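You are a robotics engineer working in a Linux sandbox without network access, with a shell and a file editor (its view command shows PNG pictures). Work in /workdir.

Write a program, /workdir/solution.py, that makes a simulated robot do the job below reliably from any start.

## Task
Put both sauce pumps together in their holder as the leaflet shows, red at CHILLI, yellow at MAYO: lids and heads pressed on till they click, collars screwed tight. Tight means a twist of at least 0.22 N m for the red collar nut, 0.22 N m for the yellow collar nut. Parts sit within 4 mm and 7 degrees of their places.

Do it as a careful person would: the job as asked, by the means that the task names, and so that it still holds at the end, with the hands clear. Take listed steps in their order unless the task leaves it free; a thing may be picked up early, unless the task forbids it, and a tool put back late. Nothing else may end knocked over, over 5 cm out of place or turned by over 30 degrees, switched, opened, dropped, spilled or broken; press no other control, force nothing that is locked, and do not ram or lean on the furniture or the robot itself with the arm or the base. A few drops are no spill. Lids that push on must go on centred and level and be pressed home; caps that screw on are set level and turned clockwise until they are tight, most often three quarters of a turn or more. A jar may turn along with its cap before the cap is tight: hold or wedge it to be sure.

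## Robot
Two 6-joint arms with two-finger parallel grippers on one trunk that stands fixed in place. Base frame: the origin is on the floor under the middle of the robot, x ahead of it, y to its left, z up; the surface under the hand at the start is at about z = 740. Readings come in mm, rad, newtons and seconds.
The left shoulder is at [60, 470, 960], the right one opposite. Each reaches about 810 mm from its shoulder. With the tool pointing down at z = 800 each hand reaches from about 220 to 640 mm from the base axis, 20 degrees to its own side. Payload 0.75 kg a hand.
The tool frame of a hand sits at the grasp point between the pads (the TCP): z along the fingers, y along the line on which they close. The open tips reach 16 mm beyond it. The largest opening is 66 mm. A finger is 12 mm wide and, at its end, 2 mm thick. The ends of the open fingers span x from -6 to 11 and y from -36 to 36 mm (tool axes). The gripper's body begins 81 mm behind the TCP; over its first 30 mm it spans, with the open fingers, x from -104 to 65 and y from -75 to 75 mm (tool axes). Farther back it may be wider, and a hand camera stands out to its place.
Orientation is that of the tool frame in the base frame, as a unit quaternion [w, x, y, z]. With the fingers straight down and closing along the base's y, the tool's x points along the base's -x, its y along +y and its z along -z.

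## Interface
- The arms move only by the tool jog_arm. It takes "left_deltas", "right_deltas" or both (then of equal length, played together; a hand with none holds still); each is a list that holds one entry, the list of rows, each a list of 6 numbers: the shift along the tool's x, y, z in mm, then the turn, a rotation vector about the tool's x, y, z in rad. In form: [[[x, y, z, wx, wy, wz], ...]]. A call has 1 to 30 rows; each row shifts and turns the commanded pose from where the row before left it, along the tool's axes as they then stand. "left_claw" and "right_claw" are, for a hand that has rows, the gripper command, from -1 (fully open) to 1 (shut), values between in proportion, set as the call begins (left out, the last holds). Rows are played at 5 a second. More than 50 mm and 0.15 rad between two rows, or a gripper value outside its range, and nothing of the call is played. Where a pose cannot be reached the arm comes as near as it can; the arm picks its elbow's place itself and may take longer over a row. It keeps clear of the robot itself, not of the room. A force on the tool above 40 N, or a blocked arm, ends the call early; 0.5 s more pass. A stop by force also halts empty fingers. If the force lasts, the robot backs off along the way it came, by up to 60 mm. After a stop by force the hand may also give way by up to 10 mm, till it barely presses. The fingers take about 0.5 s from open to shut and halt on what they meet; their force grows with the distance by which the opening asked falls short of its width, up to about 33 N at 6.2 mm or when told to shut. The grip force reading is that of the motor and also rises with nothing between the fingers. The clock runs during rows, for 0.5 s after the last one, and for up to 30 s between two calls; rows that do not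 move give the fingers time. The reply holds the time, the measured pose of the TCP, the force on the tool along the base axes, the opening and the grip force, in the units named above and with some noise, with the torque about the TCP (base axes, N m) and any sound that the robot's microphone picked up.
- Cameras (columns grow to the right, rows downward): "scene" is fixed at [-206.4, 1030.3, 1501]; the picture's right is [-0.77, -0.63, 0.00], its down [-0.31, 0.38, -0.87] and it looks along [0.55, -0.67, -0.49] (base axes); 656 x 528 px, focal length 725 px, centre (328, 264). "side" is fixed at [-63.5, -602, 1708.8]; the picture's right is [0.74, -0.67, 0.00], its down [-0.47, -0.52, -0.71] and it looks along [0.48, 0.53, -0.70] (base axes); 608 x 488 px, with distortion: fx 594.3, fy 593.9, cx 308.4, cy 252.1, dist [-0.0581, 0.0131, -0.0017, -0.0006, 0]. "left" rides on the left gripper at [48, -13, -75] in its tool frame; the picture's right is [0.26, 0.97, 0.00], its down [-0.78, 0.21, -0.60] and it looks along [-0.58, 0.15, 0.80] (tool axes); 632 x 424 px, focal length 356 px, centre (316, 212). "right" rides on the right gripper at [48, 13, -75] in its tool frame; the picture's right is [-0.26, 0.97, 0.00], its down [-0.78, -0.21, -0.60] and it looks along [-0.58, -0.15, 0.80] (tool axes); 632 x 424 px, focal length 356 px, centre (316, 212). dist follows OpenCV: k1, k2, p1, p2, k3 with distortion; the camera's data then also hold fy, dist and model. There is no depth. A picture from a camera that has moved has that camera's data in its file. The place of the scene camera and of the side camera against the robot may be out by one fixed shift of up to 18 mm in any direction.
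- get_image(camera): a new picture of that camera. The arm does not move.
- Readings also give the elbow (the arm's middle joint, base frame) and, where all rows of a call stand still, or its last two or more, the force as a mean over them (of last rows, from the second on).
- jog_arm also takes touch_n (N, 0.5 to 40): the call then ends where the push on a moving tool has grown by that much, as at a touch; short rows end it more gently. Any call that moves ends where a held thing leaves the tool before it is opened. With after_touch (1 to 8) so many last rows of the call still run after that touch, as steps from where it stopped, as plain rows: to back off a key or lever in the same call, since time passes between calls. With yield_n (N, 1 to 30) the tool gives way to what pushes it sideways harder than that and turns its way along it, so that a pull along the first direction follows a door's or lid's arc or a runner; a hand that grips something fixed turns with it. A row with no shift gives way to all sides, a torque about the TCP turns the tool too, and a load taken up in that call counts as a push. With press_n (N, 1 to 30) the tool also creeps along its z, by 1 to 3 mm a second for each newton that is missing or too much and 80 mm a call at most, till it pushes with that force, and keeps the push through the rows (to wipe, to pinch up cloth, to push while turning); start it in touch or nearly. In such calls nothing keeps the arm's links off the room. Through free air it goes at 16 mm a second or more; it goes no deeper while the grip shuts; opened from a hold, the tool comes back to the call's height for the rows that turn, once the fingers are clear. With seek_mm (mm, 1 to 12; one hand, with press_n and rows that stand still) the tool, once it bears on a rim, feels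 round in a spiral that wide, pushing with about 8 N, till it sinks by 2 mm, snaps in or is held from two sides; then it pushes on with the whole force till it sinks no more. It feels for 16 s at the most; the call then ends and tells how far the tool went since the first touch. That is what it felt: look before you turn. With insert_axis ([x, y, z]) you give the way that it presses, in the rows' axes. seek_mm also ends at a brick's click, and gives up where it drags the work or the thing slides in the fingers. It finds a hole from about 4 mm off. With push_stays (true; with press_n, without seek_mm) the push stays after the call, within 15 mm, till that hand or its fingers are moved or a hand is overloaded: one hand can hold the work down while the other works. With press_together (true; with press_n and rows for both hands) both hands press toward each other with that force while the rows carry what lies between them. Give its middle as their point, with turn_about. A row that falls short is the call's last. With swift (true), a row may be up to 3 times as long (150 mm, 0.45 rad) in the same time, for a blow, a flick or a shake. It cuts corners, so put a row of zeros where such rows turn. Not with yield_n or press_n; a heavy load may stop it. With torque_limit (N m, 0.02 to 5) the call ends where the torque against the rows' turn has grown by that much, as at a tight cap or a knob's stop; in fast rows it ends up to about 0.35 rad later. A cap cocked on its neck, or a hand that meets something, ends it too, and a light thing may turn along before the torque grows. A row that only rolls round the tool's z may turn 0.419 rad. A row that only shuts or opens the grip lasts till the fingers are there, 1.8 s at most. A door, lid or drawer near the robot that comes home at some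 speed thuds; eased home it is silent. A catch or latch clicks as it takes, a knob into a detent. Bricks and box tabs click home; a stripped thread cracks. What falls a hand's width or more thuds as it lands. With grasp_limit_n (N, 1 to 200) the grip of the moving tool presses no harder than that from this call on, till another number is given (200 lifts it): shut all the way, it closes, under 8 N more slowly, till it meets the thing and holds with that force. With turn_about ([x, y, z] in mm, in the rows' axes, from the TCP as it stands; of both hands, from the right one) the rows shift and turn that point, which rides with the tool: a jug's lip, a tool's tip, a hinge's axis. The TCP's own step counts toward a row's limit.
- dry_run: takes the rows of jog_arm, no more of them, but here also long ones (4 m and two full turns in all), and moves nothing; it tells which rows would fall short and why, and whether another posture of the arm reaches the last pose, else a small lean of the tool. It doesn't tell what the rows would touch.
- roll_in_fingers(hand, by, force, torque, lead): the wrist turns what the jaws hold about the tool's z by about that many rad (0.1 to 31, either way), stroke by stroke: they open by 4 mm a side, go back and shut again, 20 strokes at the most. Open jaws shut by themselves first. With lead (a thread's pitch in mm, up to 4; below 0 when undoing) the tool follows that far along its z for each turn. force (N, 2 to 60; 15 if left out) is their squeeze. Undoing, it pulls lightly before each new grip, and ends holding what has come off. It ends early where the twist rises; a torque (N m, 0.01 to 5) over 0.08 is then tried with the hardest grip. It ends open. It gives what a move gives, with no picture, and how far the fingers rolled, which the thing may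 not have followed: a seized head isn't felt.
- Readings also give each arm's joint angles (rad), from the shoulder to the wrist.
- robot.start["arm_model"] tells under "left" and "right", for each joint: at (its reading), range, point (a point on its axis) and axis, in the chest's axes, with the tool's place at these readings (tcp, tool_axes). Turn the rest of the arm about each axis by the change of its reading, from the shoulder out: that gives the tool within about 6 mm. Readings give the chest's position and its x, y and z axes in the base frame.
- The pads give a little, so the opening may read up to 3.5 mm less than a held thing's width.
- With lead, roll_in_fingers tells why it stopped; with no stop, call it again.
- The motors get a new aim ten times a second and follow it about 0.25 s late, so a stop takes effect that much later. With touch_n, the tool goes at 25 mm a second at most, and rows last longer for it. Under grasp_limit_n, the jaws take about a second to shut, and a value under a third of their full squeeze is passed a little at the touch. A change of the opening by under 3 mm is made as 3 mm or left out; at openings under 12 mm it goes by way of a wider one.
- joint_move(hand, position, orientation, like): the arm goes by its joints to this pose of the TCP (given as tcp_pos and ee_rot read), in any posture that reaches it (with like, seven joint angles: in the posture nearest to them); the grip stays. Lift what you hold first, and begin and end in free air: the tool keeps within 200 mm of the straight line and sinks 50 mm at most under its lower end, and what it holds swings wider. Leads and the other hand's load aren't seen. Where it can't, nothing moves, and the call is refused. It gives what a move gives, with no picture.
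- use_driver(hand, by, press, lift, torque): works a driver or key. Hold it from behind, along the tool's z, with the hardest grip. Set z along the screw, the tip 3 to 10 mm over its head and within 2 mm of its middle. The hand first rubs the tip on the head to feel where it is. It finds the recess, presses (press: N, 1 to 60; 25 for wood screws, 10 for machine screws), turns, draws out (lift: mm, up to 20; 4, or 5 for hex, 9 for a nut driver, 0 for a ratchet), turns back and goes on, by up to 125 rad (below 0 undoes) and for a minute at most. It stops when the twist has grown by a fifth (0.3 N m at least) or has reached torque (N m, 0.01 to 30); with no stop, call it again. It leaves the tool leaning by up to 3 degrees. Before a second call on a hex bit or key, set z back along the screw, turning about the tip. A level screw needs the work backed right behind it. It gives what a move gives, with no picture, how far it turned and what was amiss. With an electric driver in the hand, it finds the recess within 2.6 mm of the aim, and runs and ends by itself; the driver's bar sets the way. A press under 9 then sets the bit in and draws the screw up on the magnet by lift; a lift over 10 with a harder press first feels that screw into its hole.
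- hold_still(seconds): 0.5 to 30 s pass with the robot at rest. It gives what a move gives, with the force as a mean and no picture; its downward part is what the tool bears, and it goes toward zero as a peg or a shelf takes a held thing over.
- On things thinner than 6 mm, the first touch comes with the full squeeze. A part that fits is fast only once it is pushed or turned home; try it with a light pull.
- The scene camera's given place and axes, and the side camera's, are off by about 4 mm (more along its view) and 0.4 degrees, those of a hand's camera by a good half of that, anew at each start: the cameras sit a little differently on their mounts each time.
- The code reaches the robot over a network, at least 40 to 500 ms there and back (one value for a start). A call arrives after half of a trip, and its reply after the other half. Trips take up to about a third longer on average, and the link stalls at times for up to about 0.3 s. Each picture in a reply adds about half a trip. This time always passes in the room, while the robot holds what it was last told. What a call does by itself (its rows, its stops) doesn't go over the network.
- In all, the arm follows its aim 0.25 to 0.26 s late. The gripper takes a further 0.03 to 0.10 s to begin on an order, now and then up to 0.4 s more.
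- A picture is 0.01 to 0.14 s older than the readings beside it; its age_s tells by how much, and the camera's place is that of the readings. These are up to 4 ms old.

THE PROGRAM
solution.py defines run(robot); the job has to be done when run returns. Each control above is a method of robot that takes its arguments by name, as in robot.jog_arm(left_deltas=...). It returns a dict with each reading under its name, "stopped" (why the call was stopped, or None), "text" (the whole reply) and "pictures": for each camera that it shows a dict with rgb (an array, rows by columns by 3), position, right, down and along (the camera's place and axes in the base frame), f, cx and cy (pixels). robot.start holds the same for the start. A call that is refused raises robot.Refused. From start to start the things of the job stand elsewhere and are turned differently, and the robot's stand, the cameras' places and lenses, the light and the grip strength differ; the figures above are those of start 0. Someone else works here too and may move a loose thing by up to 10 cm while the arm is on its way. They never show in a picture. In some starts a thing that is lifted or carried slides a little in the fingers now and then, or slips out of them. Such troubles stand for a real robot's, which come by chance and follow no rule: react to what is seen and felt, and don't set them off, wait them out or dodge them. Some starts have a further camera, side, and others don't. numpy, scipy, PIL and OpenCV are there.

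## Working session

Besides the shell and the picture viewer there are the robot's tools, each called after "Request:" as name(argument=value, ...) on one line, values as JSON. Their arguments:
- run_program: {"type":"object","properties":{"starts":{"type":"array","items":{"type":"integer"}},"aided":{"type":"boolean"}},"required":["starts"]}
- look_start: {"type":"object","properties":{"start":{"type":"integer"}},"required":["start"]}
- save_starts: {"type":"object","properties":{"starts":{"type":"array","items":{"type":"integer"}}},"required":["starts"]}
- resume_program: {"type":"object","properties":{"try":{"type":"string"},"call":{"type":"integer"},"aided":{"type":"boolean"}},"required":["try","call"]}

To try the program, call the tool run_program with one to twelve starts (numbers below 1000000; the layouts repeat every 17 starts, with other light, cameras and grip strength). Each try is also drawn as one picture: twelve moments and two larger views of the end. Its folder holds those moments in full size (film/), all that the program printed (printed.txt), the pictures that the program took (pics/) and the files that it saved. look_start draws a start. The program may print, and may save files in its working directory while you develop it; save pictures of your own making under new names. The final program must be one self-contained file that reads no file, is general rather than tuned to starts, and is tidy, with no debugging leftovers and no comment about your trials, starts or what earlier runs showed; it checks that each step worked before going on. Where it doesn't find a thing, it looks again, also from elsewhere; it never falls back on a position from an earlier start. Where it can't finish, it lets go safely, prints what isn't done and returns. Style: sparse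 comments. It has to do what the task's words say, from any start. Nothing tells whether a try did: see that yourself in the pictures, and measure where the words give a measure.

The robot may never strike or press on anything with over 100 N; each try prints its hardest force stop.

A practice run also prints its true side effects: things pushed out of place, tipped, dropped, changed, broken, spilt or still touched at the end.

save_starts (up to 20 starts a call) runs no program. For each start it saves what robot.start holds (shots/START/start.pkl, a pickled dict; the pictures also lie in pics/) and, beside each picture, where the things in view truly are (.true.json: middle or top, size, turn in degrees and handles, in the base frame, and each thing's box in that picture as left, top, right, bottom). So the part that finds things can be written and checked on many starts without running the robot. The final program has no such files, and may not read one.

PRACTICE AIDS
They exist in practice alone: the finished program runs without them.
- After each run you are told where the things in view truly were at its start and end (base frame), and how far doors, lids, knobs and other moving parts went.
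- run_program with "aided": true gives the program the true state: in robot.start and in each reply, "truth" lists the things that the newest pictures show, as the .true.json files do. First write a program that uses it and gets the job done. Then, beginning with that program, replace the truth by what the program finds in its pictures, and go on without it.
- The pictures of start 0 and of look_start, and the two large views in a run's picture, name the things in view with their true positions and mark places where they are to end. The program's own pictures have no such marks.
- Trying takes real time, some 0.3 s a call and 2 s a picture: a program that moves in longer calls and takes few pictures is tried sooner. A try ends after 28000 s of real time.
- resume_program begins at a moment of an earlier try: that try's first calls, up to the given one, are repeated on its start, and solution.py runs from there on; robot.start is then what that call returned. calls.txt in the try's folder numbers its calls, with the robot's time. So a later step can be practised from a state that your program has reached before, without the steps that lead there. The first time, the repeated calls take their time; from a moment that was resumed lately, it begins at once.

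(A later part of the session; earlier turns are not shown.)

```bash
cd /workdir && cat src/h_job.py
```

```text
# ---------------------------------------------------------------- the job

# Where the left hand takes its first pictures (x, y, yaw, lean, bearing of the lean); the right hand mirrors them.
SURVEY = [(300, 500, -75, 0, 0), (500, 540, -75, 30, 30), (560, 560, -90, 10, 120), (580, 500, -60, 40, -90),
          (420, 20, -120, 20, -30), (280, 100, -15, 0, 0), (440, 100, 45, 0, 0), (540, 260, 75, 20, -60),
          (520, 300, 15, 10, 150), (280, 400, -15, 10, -120), (330, 480, 60, 0, 0)]
HELD = np.array([8, 1, 8, 1.5 * DEG, 8 * DEG, 1.5 * DEG])
PIVOTS = (0, -12, 12, -25, 25, -40, 40, -60, 60)
PITCH, TIGHT, LAST_STROKE = 3.0, 0.32, -30 * DEG


def borne_out(thing, share):
    return share > (0.28 if thing.kind == "ball" else 0.36)


def held_spread(part):
    """A jar hangs by its wall, and a spring looks the same when it is shifted by a coil."""
    along = np.r_[1 - 0.75 * np.abs(part.T[:3, 2]), 1, 1, 1]
    return HELD * {"jar": [1, 5, 1, 3, 1, 3], "ball": [0.05, 0.3, 0.05, 0.01, 0.01, 0.01], "spring": along}.get(part.kind, 1)


class Job(Scene):
    def __init__(self, robot):
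        left, right = Arm(robot, "left"), Arm(robot, "right")
        left.other, right.other = right, left
        super().__init__([left, right])
        self.holder, self.pumps, self.asides = None, [], itertools.cycle((0, 30, -30))

    def travel(self, arm, goal, width=OPEN):
        for stop in self.route(arm, goal, arm.width if arm.held else width):
            arm.move(*arm.sweep(arm.tool, stop), pace=40, width=None if arm.held else width)

    def park(self, arm):
        if separation(arm.tool, self.home(arm)) > 25:
            self.travel(arm, self.home(arm))

    def survey(self):
        """Pictures of the whole table, each time from somewhat other places."""
        views, aside = [], next(self.asides)
        for arm in self.arms:
            self.park(arm.other)
            for x, y, yaw, lean, toward in [] if arm.held else SURVEY:
                goal = pose((x, arm.side * (y + aside), 1000 + abs(aside)), hand_turn(arm.side * (yaw + aside) * DEG, lean * DEG, arm.side * toward * DEG))
                with contextlib.suppress(Trouble):
                    if self.clearance(arm, goal, OPEN) > 15:
                        self.travel(arm, goal)
                        views.append(arm.look())
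        return views

    def look_at(self, arm, point, distance, elevation, views=(), ignore=()):
        for goal in self.viewpoints(arm, point, distance, elevation, views, ignore)[:30:10]:
            with contextlib.suppress(Trouble):
                self.travel(arm, goal)
                return [*views, arm.look()]
        return list(views)

    def confirm(self, thing, spread, views):
        """Refits a thing where it is thought to be, if the views bear it out."""
        before = thing.T
        seen = borne_out(thing, match(thing, spread, views, self.things))
        if not seen:
            thing.T = before
        elif thing.kind == "ball":
            push_out(thing, self.all("tray"))
        return seen

    def locate(self, part):
        """Looks closely at a part; where it is missing, searches for it nearby and then all over the table."""
        views, others = [], [t for t in self.things if t is not part and not (part is self.holder and t in self.fitted())]
        for attempt in range(6):
            arm, close = min(self.arms, key=lambda a: (a.held is not None, norm(part.middle - a.shoulder))), []
            self.park(arm.other)
            for distance in (300, 170, 170):
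                close = self.look_at(arm, part.middle, distance + part.shape.reach, 35 * DEG, close, [part])
            fit({t: STANDING / 3 for t in self.all("tray")}, close, self.things)
            if self.confirm(part, resting_spread(part), close):
                part.sure = True
                return
            views += close + (self.survey() if attempt in (1, 3) else [])
            if attempt and part.kind == "ball":
                others.append(Thing(part.kind, part.colour, part.T))
            part.T = (Search(views, others, part.kind, part.colour).best() or part).T
        raise Lost(f"the {part} is nowhere to be seen")

    def fitted(self):
        return [part for pump in self.pumps for part in pump.parts.values()]

    @contextlib.contextmanager
    def following_holder(self, apart=()):
        """Lets the fitted parts go along where the holder is found to stand elsewhere."""
        holder, before = self.holder, self.holder.T
        try:
            yield
        finally:
            if holder.T[:3, 0] @ before[:3, 0] < 0:
                holder.T = holder.T @ pose(R=rot(np.pi * Z))
            for part in set(self.fitted()) - set(apart):
                part.T = holder.T @ inv(before) @ part.T

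    def track(self, pump, views, part, spread):
        """Refits a pump, which may have been pushed, together with the part that is on it or over it."""
        spreads = {t: {"holder": STANDING / 3, "plunger": WOBBLY}.get(t.kind, SEATED) for t in pump.in_sight()}
        stack = [*spreads] + [part] * (part.hand is None)
        with self.following_holder(spreads):
            align(stack, 12 * np.eye(2, 6), views, self.things)
            align(stack[1:], 3 * np.eye(2, 6), views, self.things)
            for thing in (t for t in spreads if spreads[t] is not SEATED):
                align([thing], thing.freedoms(spreads[thing], thing.at(0)), views, self.things)
            found = fit({part: spread, **spreads}, views, self.things, (8, 6, 4, 3, 2, 2), slack=(1.2, 0.2 * DEG))
        shares, points = np.array([found[t] for t in spreads]).T
        if (shares @ points + 10) / (points.sum() + 10) < 0.25:
            self.holder.sure = False
            raise Trouble("the holder is no longer where it was")

    def choose(self, arm, poses, costs, inertia=0.1):
        """The cheapest pose, with a charge for turning the hand."""
        costs = costs + inertia * norm(rotvec(poses[:, :3, :3] @ arm.tool[:3, :3].T))
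        if not np.isfinite(costs.min()):
            raise Trouble(f"the {arm.name} hand has no room there")
        return poses[costs.argmin()]

    def reach_round(self, arm, goal, grip):
        above = shifted(goal, 22 * way_out(goal))
        arm.move(above, pace=15, width=grip.opening)
        arm.settle(above, across=1.2, depth=3)
        arm.move(goal, pace=8)
        arm.settle(goal, across=1.2, depth=1.2)

    def shut(self, arm, grip):
        arm.wait(4, width=0)
        if not -2 < arm.width - grip.width < 5:
            self.open_and_rise(arm, grip)
            raise Trouble(f"the {arm.name} hand missed its grip")

    def open_and_rise(self, arm, grip):
        here = arm.tool
        if arm.held:
            arm.let_go()
        arm.wait(3, width=grip.opening)
        arm.move(shifted(here, 45 * way_out(here)), pace=12)
        arm.claim, arm.drift = [], 0 * Z

    def take(self, arm, part, grip):
        self.park(arm.other)
        goal = self.choose(arm, *self.rate_grips(arm, part, grip, part.T))
        for _ in range(3):
            self.travel(arm, shifted(goal, 55 * way_out(goal)))
            if not self.confirm(part, STANDING if part.kind == "ball" else resting_spread(part), [arm.look()]):
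                raise Trouble(f"the {part} is no longer where it was")
            goal = self.choose(arm, *self.rate_grips(arm, part, grip, part.T), inertia=4)
            if separation(shifted(goal, 55 * way_out(goal)), arm.tool) < 35:
                break
        self.reach_round(arm, goal, grip)
        off_centre = nudged(pose(), offset(inv(arm.tool) @ goal, pose()) * [1, 0, 1, 0, 1, 0])
        self.shut(arm, grip)
        part.T, part.hand, part.grip, arm.held = off_centre @ inv(grip.T), arm, grip, part
        arm.move(shifted(goal, 60 * Z), pace=12)

    def inspect(self, arm, point, pump=None, count=2):
        """Measures the held part against the pump below it, with the cameras of both hands."""
        part, views = arm.held, [arm.look()]
        for _ in range(count):
            views = self.look_at(arm.other, point, 160 + part.shape.reach, 10 * DEG, views, [part, *(pump.in_sight() if pump else ())])
        self.measure(part, views if count else [*views, arm.other.look()], pump, PIVOTS if count and part.kind != "ball" else [0])

    def measure(self, part, views, pump, pivots):
        """The first view is that of the hand that holds the part."""
        arm, first, spread, fits = part.hand, part.T, held_spread(part), []
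        drift = arm.drift
        for pivot in pivots:
            part.T = turned(first, rot(pivot * DEG * Y), PADS)
            fits.append((match(part, spread, views, self.things, PADS) - 0.07 * bool(pivot), part.T))
            arm.drift = drift
            reset(views)
            if fits[-1][0] > 0.5:
                break
        share, part.T = max(fits, key=lambda f: f[0])
        if not borne_out(part, share):
            part.T = first
        match(part, spread / 3, views[:1], self.things, PADS)
        in_hand = part.T
        align([part], 4 * np.eye(3, 6), views[1:], self.things)
        arm.drift, part.T = arm.drift + (part.place - arm.tool @ in_hand)[:3, 3], in_hand
        reset(views)
        if pump:
            self.track(pump, views, part, spread)
        if part.kind != "head":
            part.T = pose(part.T[:3, 3], swing(first[:3, 2], part.T[:3, 2]) @ first[:3, :3])

    def set_down(self, arm, places):
        part = arm.held
        for inertia in (0.1, 4):
            rated = [(*self.rate_grips(arm, part, part.hold, place), place) for place in places]
            poses, costs, *places = min(rated, key=lambda r: r[1].min())
            goal = self.choose(arm, poses, costs, inertia)
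            self.park(arm.other)
            self.travel(arm, shifted(goal, 30 * Z))
            if inertia < 1:
                arm.claim = [goal]
                self.inspect(arm, part.middle, count=1)
        point = apply(part.T, part.shape.middle)
        arm.move(shifted(goal, 5 * Z), pace=8)
        arm.settle(shifted(goal, 5 * Z), point, across=2, tries=3)
        arm.descend(shifted(goal, -1.5 * Z), point, give=2)
        self.open_and_rise(arm, part.grip)
        part.T, part.sure = places[0], places[0][2, 2] > 0.9999 and part.kind != "ball"

    def put_aside(self, arm):
        """Sets the held part down on a free spot, as nearly at rest as the hand can turn it."""
        for share in (1, 0.7, 0.4, 0):
            places = self.spare_places(arm.held, share)
            if any(np.isfinite(self.rate_grips(arm, arm.held, arm.held.hold, place)[1].min()) for place in places):
                break
        self.set_down(arm, places)

    def fitting(self, arm, pump, inertia=None):
        """Where the hand is to let go of its part; the nearest such pose if no inertia is given."""
        poses, costs = self.rate_fitting(arm, arm.held, arm.held.hold, pump)
        return self.choose(arm, poses, costs, inertia) if inertia else self.choose(arm, poses, 0)

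    def hover(self, arm, pump):
        part, guide = arm.held, ENTRIES[arm.held.kind][0][0]
        goal = self.fitting(arm, pump, inertia=0.1)
        for _ in range(3):
            self.park(arm.other)
            self.travel(arm, shifted(goal, pump.mouth(guide) + HOVER * Z - (goal @ part.T)[:3, 3]))
            arm.claim = [goal]
            self.inspect(arm, (2 * pump.mouth(guide) + part.middle) / 3, pump)
            goal = self.fitting(arm, pump, inertia=4)
            if norm(offset(goal, arm.tool)[3:]) < 7 * DEG:
                return
        raise Trouble(f"the {part} does not keep still in the fingers")

    def feed(self, arm, pump, guide, lead, play):
        """Tries the part on an opening, lifting it between tries, till it sinks in."""
        for attempt in range(20):
            if attempt % 4 == 3:
                self.inspect(arm, pump.mouth(guide), pump)
            goal, point = self.fitting(arm, pump), apply(arm.held.T, lead * Z)
            gate = shifted(goal, pump.mouth(guide) - apply(goal, point) + 0.07 * attempt * heading(2.4 * attempt))
            gate[2, 3] = max(gate[2, 3], goal[2, 3])
            depth, above = gate[2, 3] - goal[2, 3], arm.raised(gate, point, 7)
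            arm.move(above, pace=8)
            arm.settle(above, point, across=play, depth=2.5)
            left = arm.dip(point, apply(gate, point)[2] - min(depth, 4))
            if left < 3 and arm.descend(shifted(gate, -min(depth, 12) * Z), point) < 3:
                return
            arm.move(arm.raised(gate, point, 13), pace=8)
        raise Trouble(f"the {arm.held} does not go past the {guide}")

    def press(self, arm, part, force):
        start = arm.tool
        for _ in arm.bear_down(force):
            if arm.clicked:
                break
        part.fast |= arm.clicked
        arm.move(shifted(start, max((arm.tool - start)[2, 3], -6) * Z), pace=6)

    def insert(self, arm, pump):
        part, arm.clicked, arm.other.clicked = arm.held, False, False
        self.hover(arm, pump)
        for entry in ENTRIES[part.kind]:
            self.feed(arm, pump, *entry)
        for attempt in range(5):
            arm.descend(self.fitting(arm, pump), part.T[:3, 3])
            if part.kind not in HIDDEN:
                self.inspect(arm, pump.mouth(ENTRIES[part.kind][-1][0]), pump, count=attempt // 2)
            goal = self.fitting(arm, pump)
            height = -arm.miss(goal, part.T[:3, 3])[2]
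            if height < 3 or arm.clicked:
                break
            arm.move(shifted(goal, (height + 3) * Z))
            arm.settle(shifted(goal, (height + 3) * Z), part.T[:3, 3], across=1.2, depth=2.5, tries=3)
        else:
            raise Trouble(f"the {part} sticks on its way down")
        if part.kind in ("lid", "head"):
            self.press(arm, part, 21)
        self.open_and_rise(arm, part.grip)

    def check_bore(self, arm, part, pump):
        """Whether a ball or a spring is seen down in the barrel; a hand's shadow may hide it."""
        views = []
        for distance, arm in itertools.product((130, 170, 110), (arm, arm.other)):
            self.park(arm.other)
            views = self.look_at(arm, pump.mouth("barrel"), distance, 85 * DEG, views, pump.in_sight())
            self.track(pump, views[-1:], part, SEATED / 100)
            if views and gleams(part.kind, pump.parts["barrel"], views[-1]):
                return True
        return False

    def check_seat(self, arm, part, pump):
        """Whether the part is seen on the pump."""
        if part.kind in DROPPED_IN:
            part.T = pump.seat(part.kind)
        if part.kind in HIDDEN:
            return self.check_bore(arm, part, pump)
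        views = [arm.look()]
        for _ in range(3):
            views = self.look_at(arm.other, part.at(part.shape.high[2] - 10), 160 + part.shape.reach, 10 * DEG, views, [part, *pump.in_sight()])
            self.confirm(part, JUST_SET, views)
            self.track(pump, views, part, JUST_SET)
            if self.confirm(part, JUST_SET, views) and part.tilt < (12 if part.kind == "head" else 6) * DEG:
                return True
        return False

    def touch(self, plan):
        arm, above = plan.arm, shifted(plan.T, 8 * Z)
        self.park(arm.other)
        self.park(arm)
        self.travel(arm, shifted(plan.T, 36 * Z), plan.width)
        arm.settle(shifted(plan.T, 36 * Z), across=1.5, depth=3, tries=3)
        arm.move(above, pace=10)
        arm.settle(above, across=1.2, depth=3)
        arm.descend(shifted(plan.T, -8 * Z), 16 * Z, give=3)

    def press_home(self, part):
        """Presses a lid with the open fingertips beside its neck, or a head with the shut ones, a little to its high side."""
        spot, width, force = part.at(12), 60, 27
        if part.kind == "head":
            spot, width, force = np.r_[part.at(-20)[:2], part.at(part.shape.high[2])[2]], 0, 21
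        plan = cheapest([t for arm in self.arms for t in self.plan_touches(arm, spot, 0, width, range(0, 50, 8))])
        plan.arm.clicked = False
        self.touch(plan)
        self.press(plan.arm, part, force)
        plan.arm.move(shifted(plan.T, 45 * Z), pace=12)
        return plan.arm

    def begin(self, stroke, part):
        """Brings the open fingers round a seated part; returns the poses of the stroke, relative to where it is gripped."""
        arm, start = stroke.arm, shifted(stroke.T, -part.at(14))
        self.travel(arm, shifted(stroke.T, 50 * Z))
        if not self.confirm(part, np.minimum(JUST_SET, STANDING) / [1, 1, 3, 3, 3, 30], [arm.look()]):
            raise Trouble(f"the {part} is no longer where it was")
        self.reach_round(arm, shifted(start, part.at(14)), stroke.grip)
        return turns_about(0 * Z, yaws(np.linspace(0, stroke.angle / DEG, int(abs(stroke.angle) / (3 * DEG)) + 2))) @ start

    def rewind(self, arm, path):
        arm.wait(3, width=OPEN)
        arm.move(*path[::-1], pace=30)
        arm.settle(path[0], across=1.5, tries=3)

    def screw(self, nut, pump, turns):
        stroke = cheapest([self.plan_stroke(arm, nut, -2 * np.pi * turns) for arm in self.arms])
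        arm, sink = stroke.arm, PITCH * stroke.angle / (2 * np.pi) * Z
        self.park(arm.other)
        path = self.begin(stroke, nut)
        for count in range(int(np.ceil(2 * np.pi * turns / -stroke.angle))):
            if count:
                self.rewind(arm, shifted(path, nut.at(14)))
            self.shut(arm, stroke.grip)
            nut.fast = True
            down = shifted(path, nut.at(14) + np.linspace(0 * Z, sink, len(path)))
            arm.move(*down, pace=25, push=-3 * Z)
            arm.follow(down[-1:])
            nut.T = shifted(nut.T, max(sink[2], (pump.seat("nut") - nut.T)[2, 3]) * Z)
        self.open_and_rise(arm, stroke.grip)
        return arm

    def tighten(self, nut, pump):
        """One hand holds the lid down, so that the jar cannot turn along; the other turns till it feels the twist."""
        brace = self.plan_brace(nut, pump.parts["lid"], LAST_STROKE)
        arm, outward = brace.arm.other, unit((brace.T[:3, 3] - nut.at(0)) * [1, 1, 0])
        self.touch(brace)
        list(brace.arm.bear_down(21, 0.12 * np.cross(Z, outward) - 0.1 * outward))
        stroke = cheapest([self.plan_stroke(arm, nut, LAST_STROKE, self.limbs(brace.arm))])
        path = shifted(self.begin(stroke, nut), nut.at(14))
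        friction = list(arm.twists(path))
        for _ in range(6):
            self.rewind(arm, path)
            self.shut(arm, stroke.grip)
            felt = np.zeros(2)
            for reading, idle in zip(arm.twists(path, -5 * Z), friction):
                felt = np.r_[felt, reading - idle]
                if felt[-3:].mean() > TIGHT + 0.05 or (felt > 0.18).sum() > 6:
                    break
            twist = np.convolve(felt, np.ones(3) / 3).max()
            if twist > TIGHT or (felt > 0.18).sum() > 3:
                break
        self.open_and_rise(arm, stroke.grip)
        self.park(arm)
        brace.arm.move(shifted(brace.T, 45 * Z), pace=8)
        return brace.arm, twist > TIGHT

    def aim_spout(self, head, angle):
        stroke = cheapest([self.plan_stroke(arm, head, angle) for arm in self.arms])
        self.park(stroke.arm.other)
        path = self.begin(stroke, head)
        self.shut(stroke.arm, stroke.grip)
        stroke.arm.move(*shifted(path, head.at(14)), pace=25)
        head.T = turned(head.T, rot(stroke.angle * Z), head.at(14))
        self.open_and_rise(stroke.arm, stroke.grip)
        return stroke.arm

    def fasten(self, arm, part, pump):
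        """Brings a part home that has been set in place; returns False if it is not there after all."""
        tight, pressed = False, 0
        for _ in range(8):
            if not self.check_seat(arm, part, pump) and not part.fast:
                return False
            height, askew = offset(part.T, pump.seat(part.kind))[[2, 5]]
            if part.kind == "nut" and height > 1.5:
                arm, tight = self.screw(part, pump, min(height / PITCH, 3) + 0.2), False
            elif part.kind == "nut" and not tight:
                arm, tight = self.tighten(part, pump)
            elif part.kind in ("lid", "head") and not part.fast and (pressed < 2 or height > 1.2):
                arm, pressed = self.press_home(part), pressed + 1
            elif part.kind == "head" and abs(askew) > 2.5 * DEG:
                arm = self.aim_spout(part, -askew)
            elif part.kind == "head" and part.tilt > 2.5 * (1 + 0.4 * pressed) * DEG:
                arm, pressed = self.press_home(part), pressed + 1
            else:
                return part.fast or height < 3.5
        raise Trouble(f"the {part} does not go home")

    def back_off(self):
        """Frees each hand from what it touches, the upper one first."""
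        for arm in sorted(self.arms, key=lambda a: -a.tool[2, 3]):
            arm.claim, arm.drift = [], 0 * Z
            with contextlib.suppress(Trouble):
                if not arm.held and 2 < arm.width < OPEN - 2:
                    arm.wait(3, width=arm.width + 12)
                for _ in range(5):
                    goal = shifted(arm.tool, 35 * (Z if arm.held else way_out(arm.tool)))
                    if self.clearance(arm, arm.tool, arm.width) < 12 and np.isfinite(arm.strain(goal)):
                        arm.move(goal, pace=10)

    def guess_landing(self, part, pump):
        """A lost part is sought below where it was, else on the pump; for the latter, returns an arm to look with."""
        seat = shifted(pump.seat(part.kind), UNFASTENED.get(part.kind, 0) * Z)
        fall = apply(part.T, part.shape.hull)[:, 2].min() - floor_height(part.middle[None], self.things)[0]
        if fall > 15 and norm((part.T - seat)[:2, 3]) > 6:
            part.T = shifted(part.T, -fall * Z)
            return None
        part.T = pose(seat[:3, 3], swing(part.axis, Z) @ part.T[:3, :3])
        return min(self.arms, key=lambda arm: norm(arm.tool[:3, 3] - part.middle))

    def bring(self, part, pump):
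        """Sets the part in its place, taking a new grip on the way where that is needed; returns the arm that did it."""
        for _ in range(4):
            if part.hand is None:
                if not part.sure:
                    self.locate(part)
                part.sure = False
                arm, grip, place = self.plan_transfer(part, pump)
                self.take(arm, part, grip)
                if place is not None:
                    self.set_down(arm, [place])
                    continue
            arm = part.hand
            self.insert(arm, pump)
            return arm
        raise Trouble(f"no grip brings the {part} to its place")

    def install(self, part, pump):
        """arm is the one that has set the part in its place, for as long as it is thought to be there."""
        arm, failures_in_hand = None, 0
        for _ in range(12):
            try:
                if not self.holder.sure:
                    with self.following_holder():
                        self.locate(self.holder)
                if failures_in_hand in (2, 4) and part.kind != "ball":
                    self.put_aside(part.hand)
                arm = arm or self.bring(part, pump)
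                if self.fasten(arm, part, pump):
                    pump.parts[part.kind] = part
                    return
                arm = None
                raise Trouble(f"the {part} does not sit in its place")
            except Trouble as trouble:
                print(f"{trouble}; trying again")
                failures_in_hand = failures_in_hand + 1 if part.hand else 0
                self.back_off()
                if isinstance(trouble, Lost) and not arm:
                    arm = self.guess_landing(part, pump)
        raise Trouble(f"the {part} could not be fitted")

    def take_stock(self):
        views = []
        for arm in self.arms:
            arm.resync()
        for _ in range(3):
            views = views[-len(SURVEY) * 2:] + self.survey()
            self.things = recognise(self.arms, views)
            if len(self.things) == sum(map(len, STOCK)):
                break
        if not self.all("holder"):
            raise Trouble("the holder is nowhere to be seen")
        self.holder = self.all("holder")[0]
        self.pumps = [Pump(colour, self.holder) for colour in WELLS]

    def pick(self, kind, pump):
        """The part for this pump; of two alike, the one on its side."""
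        colour, side = pump.colour if kind in COLOURED else "grey", pump.mouth("holder")[1] - self.holder.T[1, 3]
        for _ in range(3):
            parts = [t for t in self.all(kind) if t.colour == colour and t not in self.fitted()]
            if parts:
                return max(parts, key=lambda t: side * t.middle[1])
            self.things += filter(None, [Search(self.survey(), self.things, kind, colour).best()])
        raise Trouble(f"no {kind} for the {pump.colour} pump is to be seen")

    def assemble(self):
        for kind, pump in itertools.product(SEATS, self.pumps):
            if kind not in pump.parts:
                self.install(self.pick(kind, pump), pump)

    def clear_hands(self):
        self.back_off()
        for arm in self.arms * 2:
            with contextlib.suppress(Trouble):
                if arm.held:
                    self.put_aside(arm)
                self.park(arm)

    def report(self):
        for colour, pump in itertools.zip_longest(WELLS, self.pumps):
            missing = [kind for kind in SEATS if not pump or kind not in pump.parts]
            print(f"Not done on the {colour} pump: {', '.join(missing)}." if missing else f"The {colour} pump is assembled.")


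def run(robot):
    job = Job(robot)
    try:
        job.take_stock()
        job.assemble()
    except Trouble as trouble:
        print(f"Giving up: {trouble}.")
    job.clear_hands()
    job.report()
```

```bash
cd /workdir && cat src/d_view.py src/e_arm.py
```

```text
# ---------------------------------------------------------------- pictures and pose fitting

def ramp(x, low, high):
    return np.clip((x - low) / (high - low), 0, 1)


def sample(image, uv, how=cv2.INTER_LINEAR):
    count = uv.size // 2
    rows = np.resize(uv.astype(np.float32), (count // 128 + 1, 128, 2))
    return cv2.remap(image, rows, None, how).reshape(-1, *image.shape[2:])[:count].reshape(uv.shape[:-1] + image.shape[2:])


def across(uv, normals, reach, aside=0):
    """Places at half-pixel steps along each normal."""
    return (uv + aside * normals[:, ::-1] * [1, -1])[:, None] + np.arange(-reach, reach + 0.1, 0.5)[:, None] * normals[:, None]


def blurred(image, sigma):
    return cv2.GaussianBlur(image.astype(np.float32), (0, 0), sigma)


def camera_pose(picture):
    axes = np.array([picture["right"], picture["down"], picture["along"]]).T
    return pose(picture["position"], Rotation.from_matrix(axes).as_matrix())


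class View:
    """A picture of a hand's camera."""

    def __init__(self, picture, arm):
        self.rgb, self.arm, self.q, self.other_q = np.asarray(picture["rgb"]), arm, arm.q, arm.other.q
        self.f, self.centre = picture["f"], np.array([picture["cx"], picture["cy"]]) - 0.5
        self.mount = inv(arm.forward(arm.q)) @ camera_pose(picture)
        self.update(np.zeros(6))
        self.clear = np.zeros(self.rgb.shape[:2], np.uint8)
        self.clear[1:-1, 1:-1] = 1
        for hand, side in itertools.product((arm, arm.other), (-1, 1)):
            for pair in itertools.pairwise(apply(hand.tool, finger_sections(hand.width, side))):
                self.blank(self.clear, np.concatenate(pair))
        for box in HAND_BODY:
            self.blank(self.clear, apply(self.other_tool, box.hull))
        self.clear = cv2.erode(self.clear, np.ones((11, 11), np.uint8))

    def update(self, slack):
        self.slack = slack
        self.T = nudged(self.arm.true_camera(self.q, self.mount), slack)
        self.eye, self.other_tool = self.T[:3, 3], self.arm.other.true_tool(self.other_q)
        self.tool = self.T @ inv(nudged(self.mount, self.arm.errors[8:]))

    def project(self, P):
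        local = unapply(self.T, P)
        return self.f * local[..., :2] / np.maximum(local[..., 2:], 1) + self.centre

    def blank(self, mask, P):
        uv = self.project(P[unapply(self.T, P)[:, 2] > 2])
        if len(uv):
            cv2.fillConvexPoly(mask, cv2.convexHull(np.clip(uv, -2e4, 2e4).astype(np.int32)), 0)

    def shows(self, P):
        return sample(self.clear, self.project(P), cv2.INTER_NEAREST) > 0

    def frame_of(self, thing):
        return pose() if thing.hand is None else self.tool if thing.hand is self.arm else self.other_tool

    def unhidden(self, P, others):
        seen = self.shows(P)
        rays, far = unit(P - self.eye), norm(P - self.eye)
        for other in others:
            T = self.frame_of(other) @ other.T
            near = seen & (norm(np.cross(rays, apply(T, other.shape.middle) - self.eye)) < other.shape.reach)
            if near.any():
                seen[near] = other.shape.hit(unapply(T, self.eye), rays[near] @ T[:3, :3]) > far[near] - 2.5
        return seen

    def outline(self, thing, others=(), spacing=4):
        """The visible edge points of a thing, their pixels and their normals in the picture."""
        T = self.frame_of(thing) @ thing.T
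        if thing.kind == "ball":
            T = pose(T[:3, 3])
        eye = unapply(T, self.eye)
        P, D = thing.shape.edges(eye, max(spacing * norm(eye - thing.shape.middle) / self.f, thing.shape.reach / 25))
        P, D = apply(T, P), D @ T[:3, :3].T
        seen = self.unhidden(P, [t for t in others if t is not thing]) if len(P) else []
        uv = self.project(P[seen])
        P, normals = P[seen], unit(self.project(P[seen] + D[seen] * 0.1) - uv)[:, ::-1] * [-1, 1]
        if thing.kind == "spring":
            hull = self.project(apply(T, thing.shape.hull))
            normals *= np.sign((normals * (uv - hull.mean(0))).sum(1, keepdims=True))
            outer = (normals * uv).sum(1) > (normals @ hull.T).max(1) - 1
            return P[outer], uv[outer], normals[outer]
        return P, uv, normals

    def tints(self):
        """For each colour, how much each pixel has of it, from 0 to 255."""
        r, g, b = cv2.split(np.log(blurred(self.rgb, 0.7) + 6))
        warm, sandy = r - g - self.arm.cast[0], g - b - self.arm.cast[1]
        tints = {"red": ramp(warm - 0.8 * np.maximum(sandy, 0), 0.15, 0.4),
                 "yellow": ramp(sandy - 1.5 * np.abs(warm), 0.25, 0.5),
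                 "blue": ramp(-warm - sandy, 0, 0.25) * ramp(warm, -0.5, -0.38),
                 "grey": ramp(warm + sandy, -0.2, -0.04) * ramp(warm + sandy + 0.0014 * np.exp(g), 0.71, 0.56)}
        tints["grey"] = cv2.morphologyEx(tints["grey"], cv2.MORPH_OPEN, np.ones((5, 5), np.uint8))
        dy, dx = np.gradient(np.log(blurred(self.rgb.mean(2), 1) + 25))
        xx, xy, yy = (blurred(product, 2.2) for product in (dx * dx, dx * dy, dy * dy))
        tints["glitter"] = ramp(np.sqrt(np.abs((xx + yy) / 2 - np.hypot((xx - yy) / 2, xy))), 0.016, 0.036)
        tints["busy"] = ramp(np.hypot(dx, dy), 0.02, 0.075)
        return {colour: (255 * tint).astype(np.uint8) for colour, tint in tints.items()}

    def tones(self):
        r, g, b = cv2.split(np.sqrt(blurred(self.rgb, 0.7) / 255))
        return (1e4 * cv2.merge([(r + g + b) / 3, r - b, (r + b) / 2 - g])).astype(np.int16)

    def uncovered(self, things):
        """The pixels that none of these things accounts for; a tray's floor and rim count as background."""
        free = self.clear.copy()
        for thing in things:
            for solid, at in thing.shape.solids:
                T = self.frame_of(thing) @ thing.T @ at
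                if not (thing.kind == "tray" and isinstance(solid, Box)):
                    self.blank(free, apply(T, solid.hull))
        return cv2.erode(free, np.ones((5, 5), np.uint8))

    def colour_slopes(self, thing, uv, normals, reach):
        """How fast the colour changes along each normal, and whether it does so across it."""
        probes = (across(uv, normals, reach + 0.5, aside) for aside in (-1.2, 1.2))
        a, b = (np.dstack([sample(self.tones, at) / 1e4, sample(self.tints[thing.colour], at) / 2550]) for at in probes)
        slope = norm((a + b)[:, 2:] - (a + b)[:, :-2]) / 2
        return slope, slope > norm(a - b)[:, 1:-1] / 1.6

    def coil_slopes(self, thing, uv, normals, reach):
        """A spring ends where the picture becomes less busy."""
        coil = COIL * self.f / norm(self.eye - thing.middle)
        window = int(coil) + 1
        probes = (across(uv, normals, reach + window, aside * coil) for aside in np.linspace(-0.4, 0.4, 5))
        busy = np.mean([sample(self.tints["busy"], at) / 255 for at in probes], 0)
        slope = ndimage.convolve1d(busy, np.sign(np.arange(-2 * window, 2 * window + 1)) / (2 * window))[:, 2 * window:-2 * window]
        return 0.12 * np.maximum(slope, 0), slope > 0.1

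    def edge_profiles(self, thing, uv, normals, reach):
        """Along each normal, at half-pixel steps: where an edge lies exactly, its contrast and its strength."""
        slope, valid = (self.coil_slopes if thing.kind == "spring" else self.colour_slopes)(thing, uv, normals, reach + 0.5)
        before, here, after = slope[:, :-2], slope[:, 1:-1], slope[:, 2:]
        peak = (here >= before) & (here > after) & valid[:, 1:-1]
        peak &= sample(self.clear, across(uv, normals, reach), cv2.INTER_NEAREST) > 0
        fine = np.clip((after - before) / np.maximum(2 * (2 * here - after - before), 1e-9), -0.5, 0.5)
        return np.arange(-reach, reach + 0.1, 0.5) + 0.5 * fine, here, peak * here ** 2 / (here ** 2 + 0.02 ** 2)

    def edge_offsets(self, thing, uv, normals, reach):
        """Signed distance along each normal to the likeliest edge, and that edge's strength."""
        where, contrast, strength = self.edge_profiles(thing, uv, normals, reach)
        best = np.arange(len(uv)), (strength * np.sqrt(contrast) * np.exp(-2 * (where / reach) ** 2)).argmax(1)
        return where[best], strength[best]

    def edge_motion(self, thing, P, normals):
        """How edge points move along their normals with the thing's pose, the camera's, and a loaded hand's drift."""
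        local, frame = unapply(self.T, P), self.frame_of(thing)
        push = np.c_[normals, -(normals * local[:, :2]).sum(1) / local[:, 2]] * self.f / local[:, 2:] @ self.T[:3, :3].T
        lever = np.cross(P - (frame @ thing.T)[:3, 3], push)
        return (np.c_[push @ frame[:3, :3], lever @ frame[:3, :3]],
                np.c_[push, np.cross(P - self.eye, push)] * -(thing.hand is not self.arm),
                push * (bool(thing.hand) - bool(self.arm.held)))


def reset(views):
    for view in views:
        view.update(np.zeros(6))


def align(things, freedoms, views, others, reach=24):
    """Finds by trial the mix of the given pose changes that lays most of the outlines on edges."""
    rows = []
    for thing, view in itertools.product(things, views):
        P, uv, normals = view.outline(thing, others, 7)
        if len(P):
            strength = view.edge_profiles(thing, uv, normals, reach)[2].astype(np.float32)
            rows.append((view.edge_motion(thing, P, normals)[0] @ freedoms.T, strength))
    if not len(freedoms) or sum(len(J) for J, _ in rows) < 15:
        return
    (J, strength), random = joined(rows), np.random.default_rng(0)
    leverage = (J @ np.linalg.inv(J.T @ J + 10 * np.eye(len(freedoms))) * J).sum(1)
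    best = np.zeros((2, 1, len(freedoms)))
    for scale, width in ((1, 9), (0.4, 5), (0.15, 3)):
        near = np.pad(cv2.blur(cv2.dilate(strength, np.ones((1, width))), (width, 1)), ((0, 0), (1, 1)), "mean")
        steps = np.r_[0 * best[0], random.uniform(-1, 1, (50 * len(freedoms) ** 2, len(freedoms)))]
        trials = best + np.multiply.outer([scale, 0.3 * scale], steps)
        columns = np.clip(2 * (trials @ J.T + reach) + 1.5, 0, 4 * reach + 2).astype(int)
        scores = near[np.arange(len(J)), columns] @ leverage / leverage.sum() - 0.3 / np.sqrt(len(J)) * norm(trials)
        best = trials[[0, 1], scores.argmax(1), None]
    for thing in things:
        thing.T = nudged(thing.T, best[scores.max(1).argmax(), 0] @ freedoms)


def fit(spreads, views, others=(), reaches=(6, 4, 3, 2, 2), slack=(0.4, 0.08 * DEG), belief=None):
    """Moves things, each within its spread, so that their edges match the views.

    belief, a pair of arms and the information held on their errors, lets those errors be refined too.
    Returns for each thing the share of its edge points that were found, and their number.
    """
    things = list(spreads)
    arms, information = belief or ((), np.zeros((0, 0)))
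    first = [t.T for t in things]
    known = np.concatenate([[]] + [a.errors for a in arms])
    spread = np.concatenate([spreads[t] for t in things] + [np.repeat(slack, 3) / (10 if v.arm.held else 1) for v in views] + [[1.5] * 3])
    loaded = {t.hand for t in things if t.hand}
    size = len(spread) + len(known)
    prior = np.diag(np.r_[1 / spread ** 2, 0 * known])
    prior[len(spread):, len(spread):] = information
    scene = things + [t for t in others if t not in spreads]
    for reach in reaches:
        H = prior.copy()
        g = -prior @ np.concatenate([offset(t.T, T) for t, T in zip(things, first)] + [v.slack for v in views]
                                    + [sum((a.drift for a in loaded), 0 * Z), np.concatenate([[]] + [a.errors for a in arms]) - known])
        found, total = np.zeros(len(things)), np.zeros(len(things))
        for j, view in enumerate(views):
            columns, chain = 6 * (len(things) + j) + np.arange(6), np.eye(6)
            if arms:
                T = view.arm.true_camera(view.q, view.mount)
                moved = [offset(view.arm.true_camera(view.q, view.mount, view.arm.errors + 1e-4 * d), T) for d in np.eye(14)]
                columns = np.r_[columns, len(spread) + 14 * arms.index(view.arm) + np.arange(14)]
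                chain = np.c_[chain, np.array(moved).T / 1e-4]
            for i, thing in enumerate(things):
                P, uv, normals = view.outline(thing, scene)
                if len(P) < 6:
                    continue
                miss, strength = view.edge_offsets(thing, uv, normals, reach)
                by_thing, by_camera, by_drift = view.edge_motion(thing, P, normals)
                J = np.c_[by_thing, by_camera @ chain, by_drift * bool(loaded)]
                weight = strength / (1 + (miss / (0.4 * reach)) ** 2) ** 2 / (0.6 * reach) ** 2
                at = np.r_[6 * i + np.arange(6), columns, len(spread) - 3 + np.arange(3)]
                H[np.ix_(at, at)] += J.T * weight @ J
                g[at] += J.T * weight @ miss
                found[i] += (np.sqrt(strength) * (np.abs(miss) < 1.3)).sum()
                total[i] += len(P)
        step = np.linalg.solve(H, g)
        moves = step[:len(spread) - 3].reshape(-1, 6)
        for arm in loaded:
            arm.drift = arm.drift + step[len(spread) - 3:len(spread)]
        for thing, move in zip(things, moves):
            thing.T = nudged(thing.T, move)
        for arm, change in zip(arms, step[len(spread):].reshape(-1, 14)):
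            arm.errors = arm.errors + change
        for view, move in zip(views, moves[len(things):]):
            view.update(view.slack + move)
    return {t: (f / max(n, 1), n) for t, f, n in zip(things, found, total)}


def matched_features(views):
    sift, features, pairs = cv2.SIFT_create(1000, contrastThreshold=0.02), [], []
    for view in views:
        mask = cv2.erode(view.clear, np.ones((17, 17), np.uint8))
        points, codes = sift.detectAndCompute(cv2.createCLAHE(2.5, (4, 3)).apply(cv2.cvtColor(view.rgb, cv2.COLOR_RGB2GRAY)), mask)
        if len(points) > 12:
            xy = (np.array([p.pt for p in points]) - 0.25 - view.centre) / view.f
            features.append((view, np.c_[xy, np.ones(len(xy))], np.sqrt(codes / codes.sum(1, keepdims=True))))
    for (a, rays_a, codes_a), (b, rays_b, codes_b) in itertools.combinations(features, 2):
        likeness = codes_a @ codes_b.T
        partner = likeness.argmax(1)
        second, best = (1 - np.partition(likeness, -2, axis=1)[:, -2:]).T
        plane = unit(np.cross(b.eye - a.eye, rays_a @ a.T[:3, :3].T))
        good = np.flatnonzero((best < 0.56 * second) & (likeness.argmax(0)[partner] == np.arange(len(partner)))
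                              & (np.abs((plane * unit(rays_b[partner] @ b.T[:3, :3].T)).sum(1)) < 0.25))
        if len(good) >= 12:
            inliers = cv2.findEssentialMat(rays_a[good, :2], rays_b[partner[good], :2], np.eye(3), cv2.RANSAC, 0.99, 1 / a.f)[1]
            good = good[inliers.ravel() > 0] if inliers is not None else []
        if len(good) >= 12:
            good = good[::len(good) // 40 + 1]
            pairs.append(([views.index(a)] * len(good), [views.index(b)] * len(good), rays_a[good], rays_b[partner[good]]))
    return pairs


def calibrate(arms, views):
    """Finds the arms' errors from features that several views share; returns the information gained."""
    pairs, spread = matched_features(views), np.tile(Kinematics.SPREAD, len(arms))
    if not pairs:
        return np.diag(1 / spread ** 2)
    i, j, rays_i, rays_j = joined(pairs)

    def misses(x):
        errors = dict(zip(arms, (x * spread).reshape(-1, 14)))
        T = np.array([v.arm.true_camera(v.q, v.mount, errors[v.arm]) for v in views])
        Ri, Rj, base = T[i, :3, :3], T[j, :3, :3], T[j, :3, 3] - T[i, :3, 3]
        u, v = np.einsum("nij,nj->ni", Ri, rays_i), np.einsum("nij,nj->ni", Rj, rays_j)
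        line_j, line_i = np.einsum("nji,nj->ni", Rj, np.cross(base, u)), np.einsum("nji,nj->ni", Ri, np.cross(base, v))
        return (line_j * rays_j).sum(1) / norm(np.c_[line_i[:, :2], line_j[:, :2]]) * views[0].f

    x = np.zeros(len(spread))
    for scale in (30, 15, 8, 8, 4, 4, 2, 2, 1, 1, 0.6, 0.6, 0.6):
        miss = misses(x)
        J = np.array([misses(x + 1e-3 * d) - miss for d in np.eye(len(x))]).T / 1e-3
        weight = 1 / (1 + (miss / scale) ** 2) / (2 * scale) ** 2
        H = J.T * weight @ J + np.eye(len(x))
        x -= np.linalg.solve(H, J.T * weight @ miss + x)
    for arm, errors in zip(arms, (x * spread).reshape(-1, 14)):
        arm.errors = errors
    reset(views)
    return H / np.outer(spread, spread)


# ---------------------------------------------------------------- moving an arm

class Trouble(Exception):
    """A step did not work out."""


class Lost(Trouble):
    """A part has gone from the fingers, or from sight."""


def blend(a, b, share):
    return nudged(a, share * offset(b, a))


class Arm(Kinematics):
    """The joints are soft and stick, so each is aimed past its goal by a lead that depends on its load and direction."""

    SAG = np.array([0, 2.4, 1.35, 3, 2.25, 0]) * DEG / 1000
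    PLAY = np.array([0.27, 0.1, 0.5, 0.2, 0.15, 0.3]) * DEG
    STIFFNESS = np.array([205, 205, 220, 35, 35, 35]) * 1000.0
    ROW_STEP = np.repeat([0.1, 0.001], 3)

    def __init__(self, robot, name):
        start = robot.start
        model = start["arm_model"][name]
        super().__init__(np.round(start["chest position"]) + model["point"][1])
        self.robot, self.name, self.other, self.held = robot, name, None, None
        self.side = np.sign(self.shoulder[1])
        self.signs = np.where([1, 0, 0, 1, 0, 1], np.sign(model["axis"][0][2]), 1)
        self.cast = np.zeros(2)
        self.trim, self.way, self.stuck = np.zeros((3, 6))
        self.read(start)
        self.aim, self.claim, self.clicked = self.forward(self.q), [], False
        self.mount = inv(self.aim) @ camera_pose(start["pictures"][name])

    def read(self, reply):
        q = np.delete(reply[self.name + "_joint angles"], 2) * self.signs
        J = self.jacobian(q)[:3]
        miss = reply[self.name + "_tcp_pos"] - self.forward(q)[:3, 3]
        self.q = q + J.T @ np.linalg.solve(J @ J.T + 300 ** 2 * np.eye(3), miss)
        self.width = reply[self.name + "_gripper_width"]
        self.force, self.torque = np.array(reply[self.name + "_force"]), np.array(reply[self.name + "_torque"])

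    def call(self, control, **arguments):
        try:
            reply = getattr(self.robot, control)(**arguments)
        except self.robot.Refused as refusal:
            raise Trouble(refusal) from refusal
        for arm in (self, self.other):
            if arm.name + "_tcp_pos" in reply:
                arm.read(reply)
        self.clicked |= bool(re.search("heard:.*(snap|click)", reply["text"]))
        return reply

    def look(self):
        self.wait()
        return View(self.robot.get_image(camera=self.name)["pictures"][self.name], self)

    def joints_for(self, T):
        q = self.inverse(shifted(T, -self.drift))
        return q - self.joint_errors(q)

    def lead(self, q, way=0, push=0 * Z):
        levers = self.jacobian(q)[:3]
        play = self.PLAY + [0, 0.54, 0, 0, 0, 0] * np.abs(self.SAG * levers[2])
        return self.SAG * levers[2] + push @ levers / self.STIFFNESS + way * play

    def resync(self):
        """Sets the aim anew where the arm stands; rows are counted from the aim."""
        q = self.q + self.lead(self.q)
        self.aim, self.trim, self.way, aim = self.forward(self.q), np.zeros(6), np.zeros(6), self.forward(q)
        self.call("joint_move", hand=self.name, position=aim[:3, 3].tolist(), like=np.insert(q * self.signs, 2, 0).tolist(),
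                  orientation=np.roll(Rotation.from_matrix(aim[:3, :3]).as_quat(), 1).tolist())
        self.aim = aim

    def play(self, aims, width=None, **options):
        """Sends the joints to these aims in turn."""
        rows = []
        for aim in map(self.forward, np.clip(aims, JOINT_LOW - 1.5 * DEG, JOINT_HIGH + 2.5 * DEG)):
            start, step = self.aim, offset(aim, self.aim)
            count = int(max(norm(step[:3]) / 49, norm(step[3:]) / 0.145)) + 1
            for k in range(count):
                row = offset(inv(self.aim) @ blend(start, aim, (k + 1) / count), pose())
                row = np.rint(row / self.ROW_STEP) * self.ROW_STEP
                rows.append(row.tolist())
                self.aim = self.aim @ nudged(pose(), row)
        if width is not None:
            options[self.name + "_claw"] = float(np.clip(1 - 2 * width / OPEN, -1, 1))
        for k in range(0, len(rows), 30):
            deltas = {self.name + "_deltas": [rows[k:k + 30]]}
            if len(rows) > 8 and "every row is in reach" not in self.robot.dry_run(**deltas)["text"]:
                self.halt(Trouble(f"the {self.name} arm cannot go that way"))
            reply = self.call("jog_arm", **deltas, **options)
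            if self.held and self.width < 0.6 * self.held.grip.width:
                self.halt(Lost(f"the {self.let_go()} slipped out of the fingers"))
            if reply["stopped"] or "out of reach" in reply["text"]:
                self.halt(Trouble(reply["stopped"] or f"the {self.name} arm fell short"))

    def halt(self, trouble):
        self.resync()
        raise trouble

    def wait(self, rows=1, **options):
        self.play([self.inverse(self.aim)] * rows, **options)

    def follow(self, path, push=0 * Z, **options):
        aims, last = [], self.q
        for q in map(self.joints_for, path):
            self.way = np.where(np.abs(q - last) > 0.08 * DEG, np.sign(q - last), self.way)
            self.trim *= np.exp(-norm(q - last) / 0.3)
            aims.append(q + self.trim + self.lead(q, self.way, push))
            last = q
        self.play(aims, **options)

    def move(self, *goals, pace=30, **options):
        """Goes in straight lines through the goals, easing in and out."""
        stops = [self.tool, *goals]
        marks = np.cumsum([0] + [separation(a, b) + 1e-3 for a, b in itertools.pairwise(stops)])
        count = int(marks[-1] / pace) + 2
        speed = np.minimum(np.minimum(np.arange(count) + 1, count - np.arange(count)), 3)
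        at = np.interp(np.cumsum(speed) / speed.sum() * marks[-1], marks, np.arange(len(stops)))[:-1]
        self.follow([blend(stops[int(s)], stops[int(s) + 1], s % 1) for s in at] + stops[-1:], **options)

    def sweep(self, start, goal):
        """The poses on the way when all joints turn evenly."""
        a, b = self.inverse(start), self.inverse(goal)
        return np.array([self.forward(q) for q in np.linspace(a, b, int(np.abs(b - a) @ [25, 25, 15, 10, 10, 6]) + 2)])

    def miss(self, goal, point):
        return np.r_[apply(goal, point) - apply(self.tool, point), offset(goal, self.tool)[3:]]

    def motion(self, point):
        """How a point of the tool moves and turns with each joint."""
        J = self.jacobian(self.q)
        J[:3] += np.cross(J[3:].T, self.tool[:3, :3] @ point).T
        return J

    def correct(self, goal, point, depth_weight):
        """One small step toward the goal, by the joints that need not turn back for it."""
        weights = np.r_[1, 1, depth_weight, [0.8 / DEG] * 3]
        J, wanted = self.motion(point) * weights[:, None], self.miss(goal, point) * weights
        play, choices = self.lead(self.q, 1) - self.lead(self.q), []
        for used in grid(*[(0, 1)] * 6):
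            A = J * used
            dq = np.linalg.solve(A.T @ A + (0.3 / DEG) ** 2 * np.eye(6), A.T @ wanted)
            turning = used * (dq * self.way <= 0)
            choices.append((norm(A @ dq - wanted) ** 2 + 0.02 * used.sum() + turning @ (0.25 * play * norm(J.T)) ** 2, dq, used))
        _, dq, used = min(choices, key=lambda c: c[0])
        way, before = np.where(used, np.sign(dq), self.way), self.q
        aim = self.inverse(self.aim) + 0.8 * dq + 0.6 * (way - self.way) * play
        aim += used * (way == self.way) * self.stuck * way * 0.3 * play
        expected, leeway = self.q + dq + self.lead(self.q, way), 1.3 * play + 0.3 * DEG
        aim = np.where(used, np.clip(aim, expected - leeway, expected + leeway), aim)
        self.play([aim])
        self.way, self.stuck = way, used * ((self.q - before) * way < 0.25 * np.abs(dq))
        self.trim = np.clip(aim - self.q - self.lead(self.q, way), -leeway, leeway)

    def settle(self, goal, point=16 * Z, across=0.9, depth=1.5, tries=5):
        self.stuck = np.zeros(6)
        for _ in range(tries):
            miss = self.miss(goal, point)
            if norm(miss[:2]) < across and abs(miss[2]) < depth and norm(miss[3:]) < (0.7 + across) * DEG:
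                break
            if norm(miss[:3]) > 15:
                raise Trouble(f"the {self.name} arm does not get to its goal")
            self.correct(goal, point, across / depth)

    def raised(self, T, point, height):
        """The pose in which the shoulder alone has lifted a point of the tool by this much."""
        out = heading(self.inverse(T)[0])
        return turned(T, rot(np.cross(out, Z) * height / ((apply(T, point) - self.shoulder) @ out)), self.shoulder)

    def dip(self, point, level, give=6):
        """Lowers a point by the shoulder alone, so that the other joints stay as they are; returns the height that is left."""
        shoulder, lag = np.eye(6)[1], 0
        aim = self.inverse(self.aim) + shoulder * (self.lead(self.q, 1) - self.lead(self.q, self.way))
        lever = (apply(self.tool, point) - self.shoulder) @ heading(self.q[0])
        height = asked = apply(self.tool, point)[2] - level
        self.way = np.where(shoulder, 1, self.way)
        while height > 1 and lag < give - 0.5:
            step = min(height, give - lag) if lag > 0 else height
            aims = np.linspace(aim, aim + shoulder * step / lever, int(step / 3) + 2)
            self.play(aims[1:])
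            aim, asked, height = aims[-1], asked - step, apply(self.tool, point)[2] - level
            lag = height - asked
        return height

    def descend(self, goal, point, give=6):
        """Lowers the tool till it is at the goal or lags behind its aim by give; returns the height that is left."""
        height = -self.miss(goal, point)[2]
        lag = 0
        while height > 0.8 and lag < give:
            level = max(height - 12, min(height - lag - 2, 0))
            self.follow([shifted(goal, h * Z) for h in np.linspace(height - lag, level, int((height - lag - level) / 3) + 2)[1:]])
            height = -self.miss(goal, point)[2]
            lag = max(height - level, 0)
        return height

    def bear_down(self, force, slant=0):
        """Pushes down harder and harder, pausing after each step."""
        start = self.tool
        for push in [*range(6, force, 3)] + [force] * 3:
            if self.force[2] < 32:
                self.follow([shifted(start, (self.tool - start)[2, 3] * Z)], push * (slant - Z))
                yield push

    def twists(self, path, push=0 * Z):
        """The torque about the vertical between the pads, at each pose of a path."""
        for goal in path:
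            self.follow([goal] * 3, push)
            yield (self.torque + np.cross(self.force, self.tool[:3, :3] @ PADS) / 1000)[2]

    def let_go(self):
        part, self.held = self.held, None
        part.T, part.hand = part.place, None
        return part


def hand_turn(yaw=0.0, lean=0.0, toward=0.0):
    """Fingers down, turned by yaw, then leant so that they point toward a bearing."""
    return rot(lean * heading(toward - np.pi / 2)) @ rot(yaw * Z) @ np.diag([-1.0, 1, -1])
```

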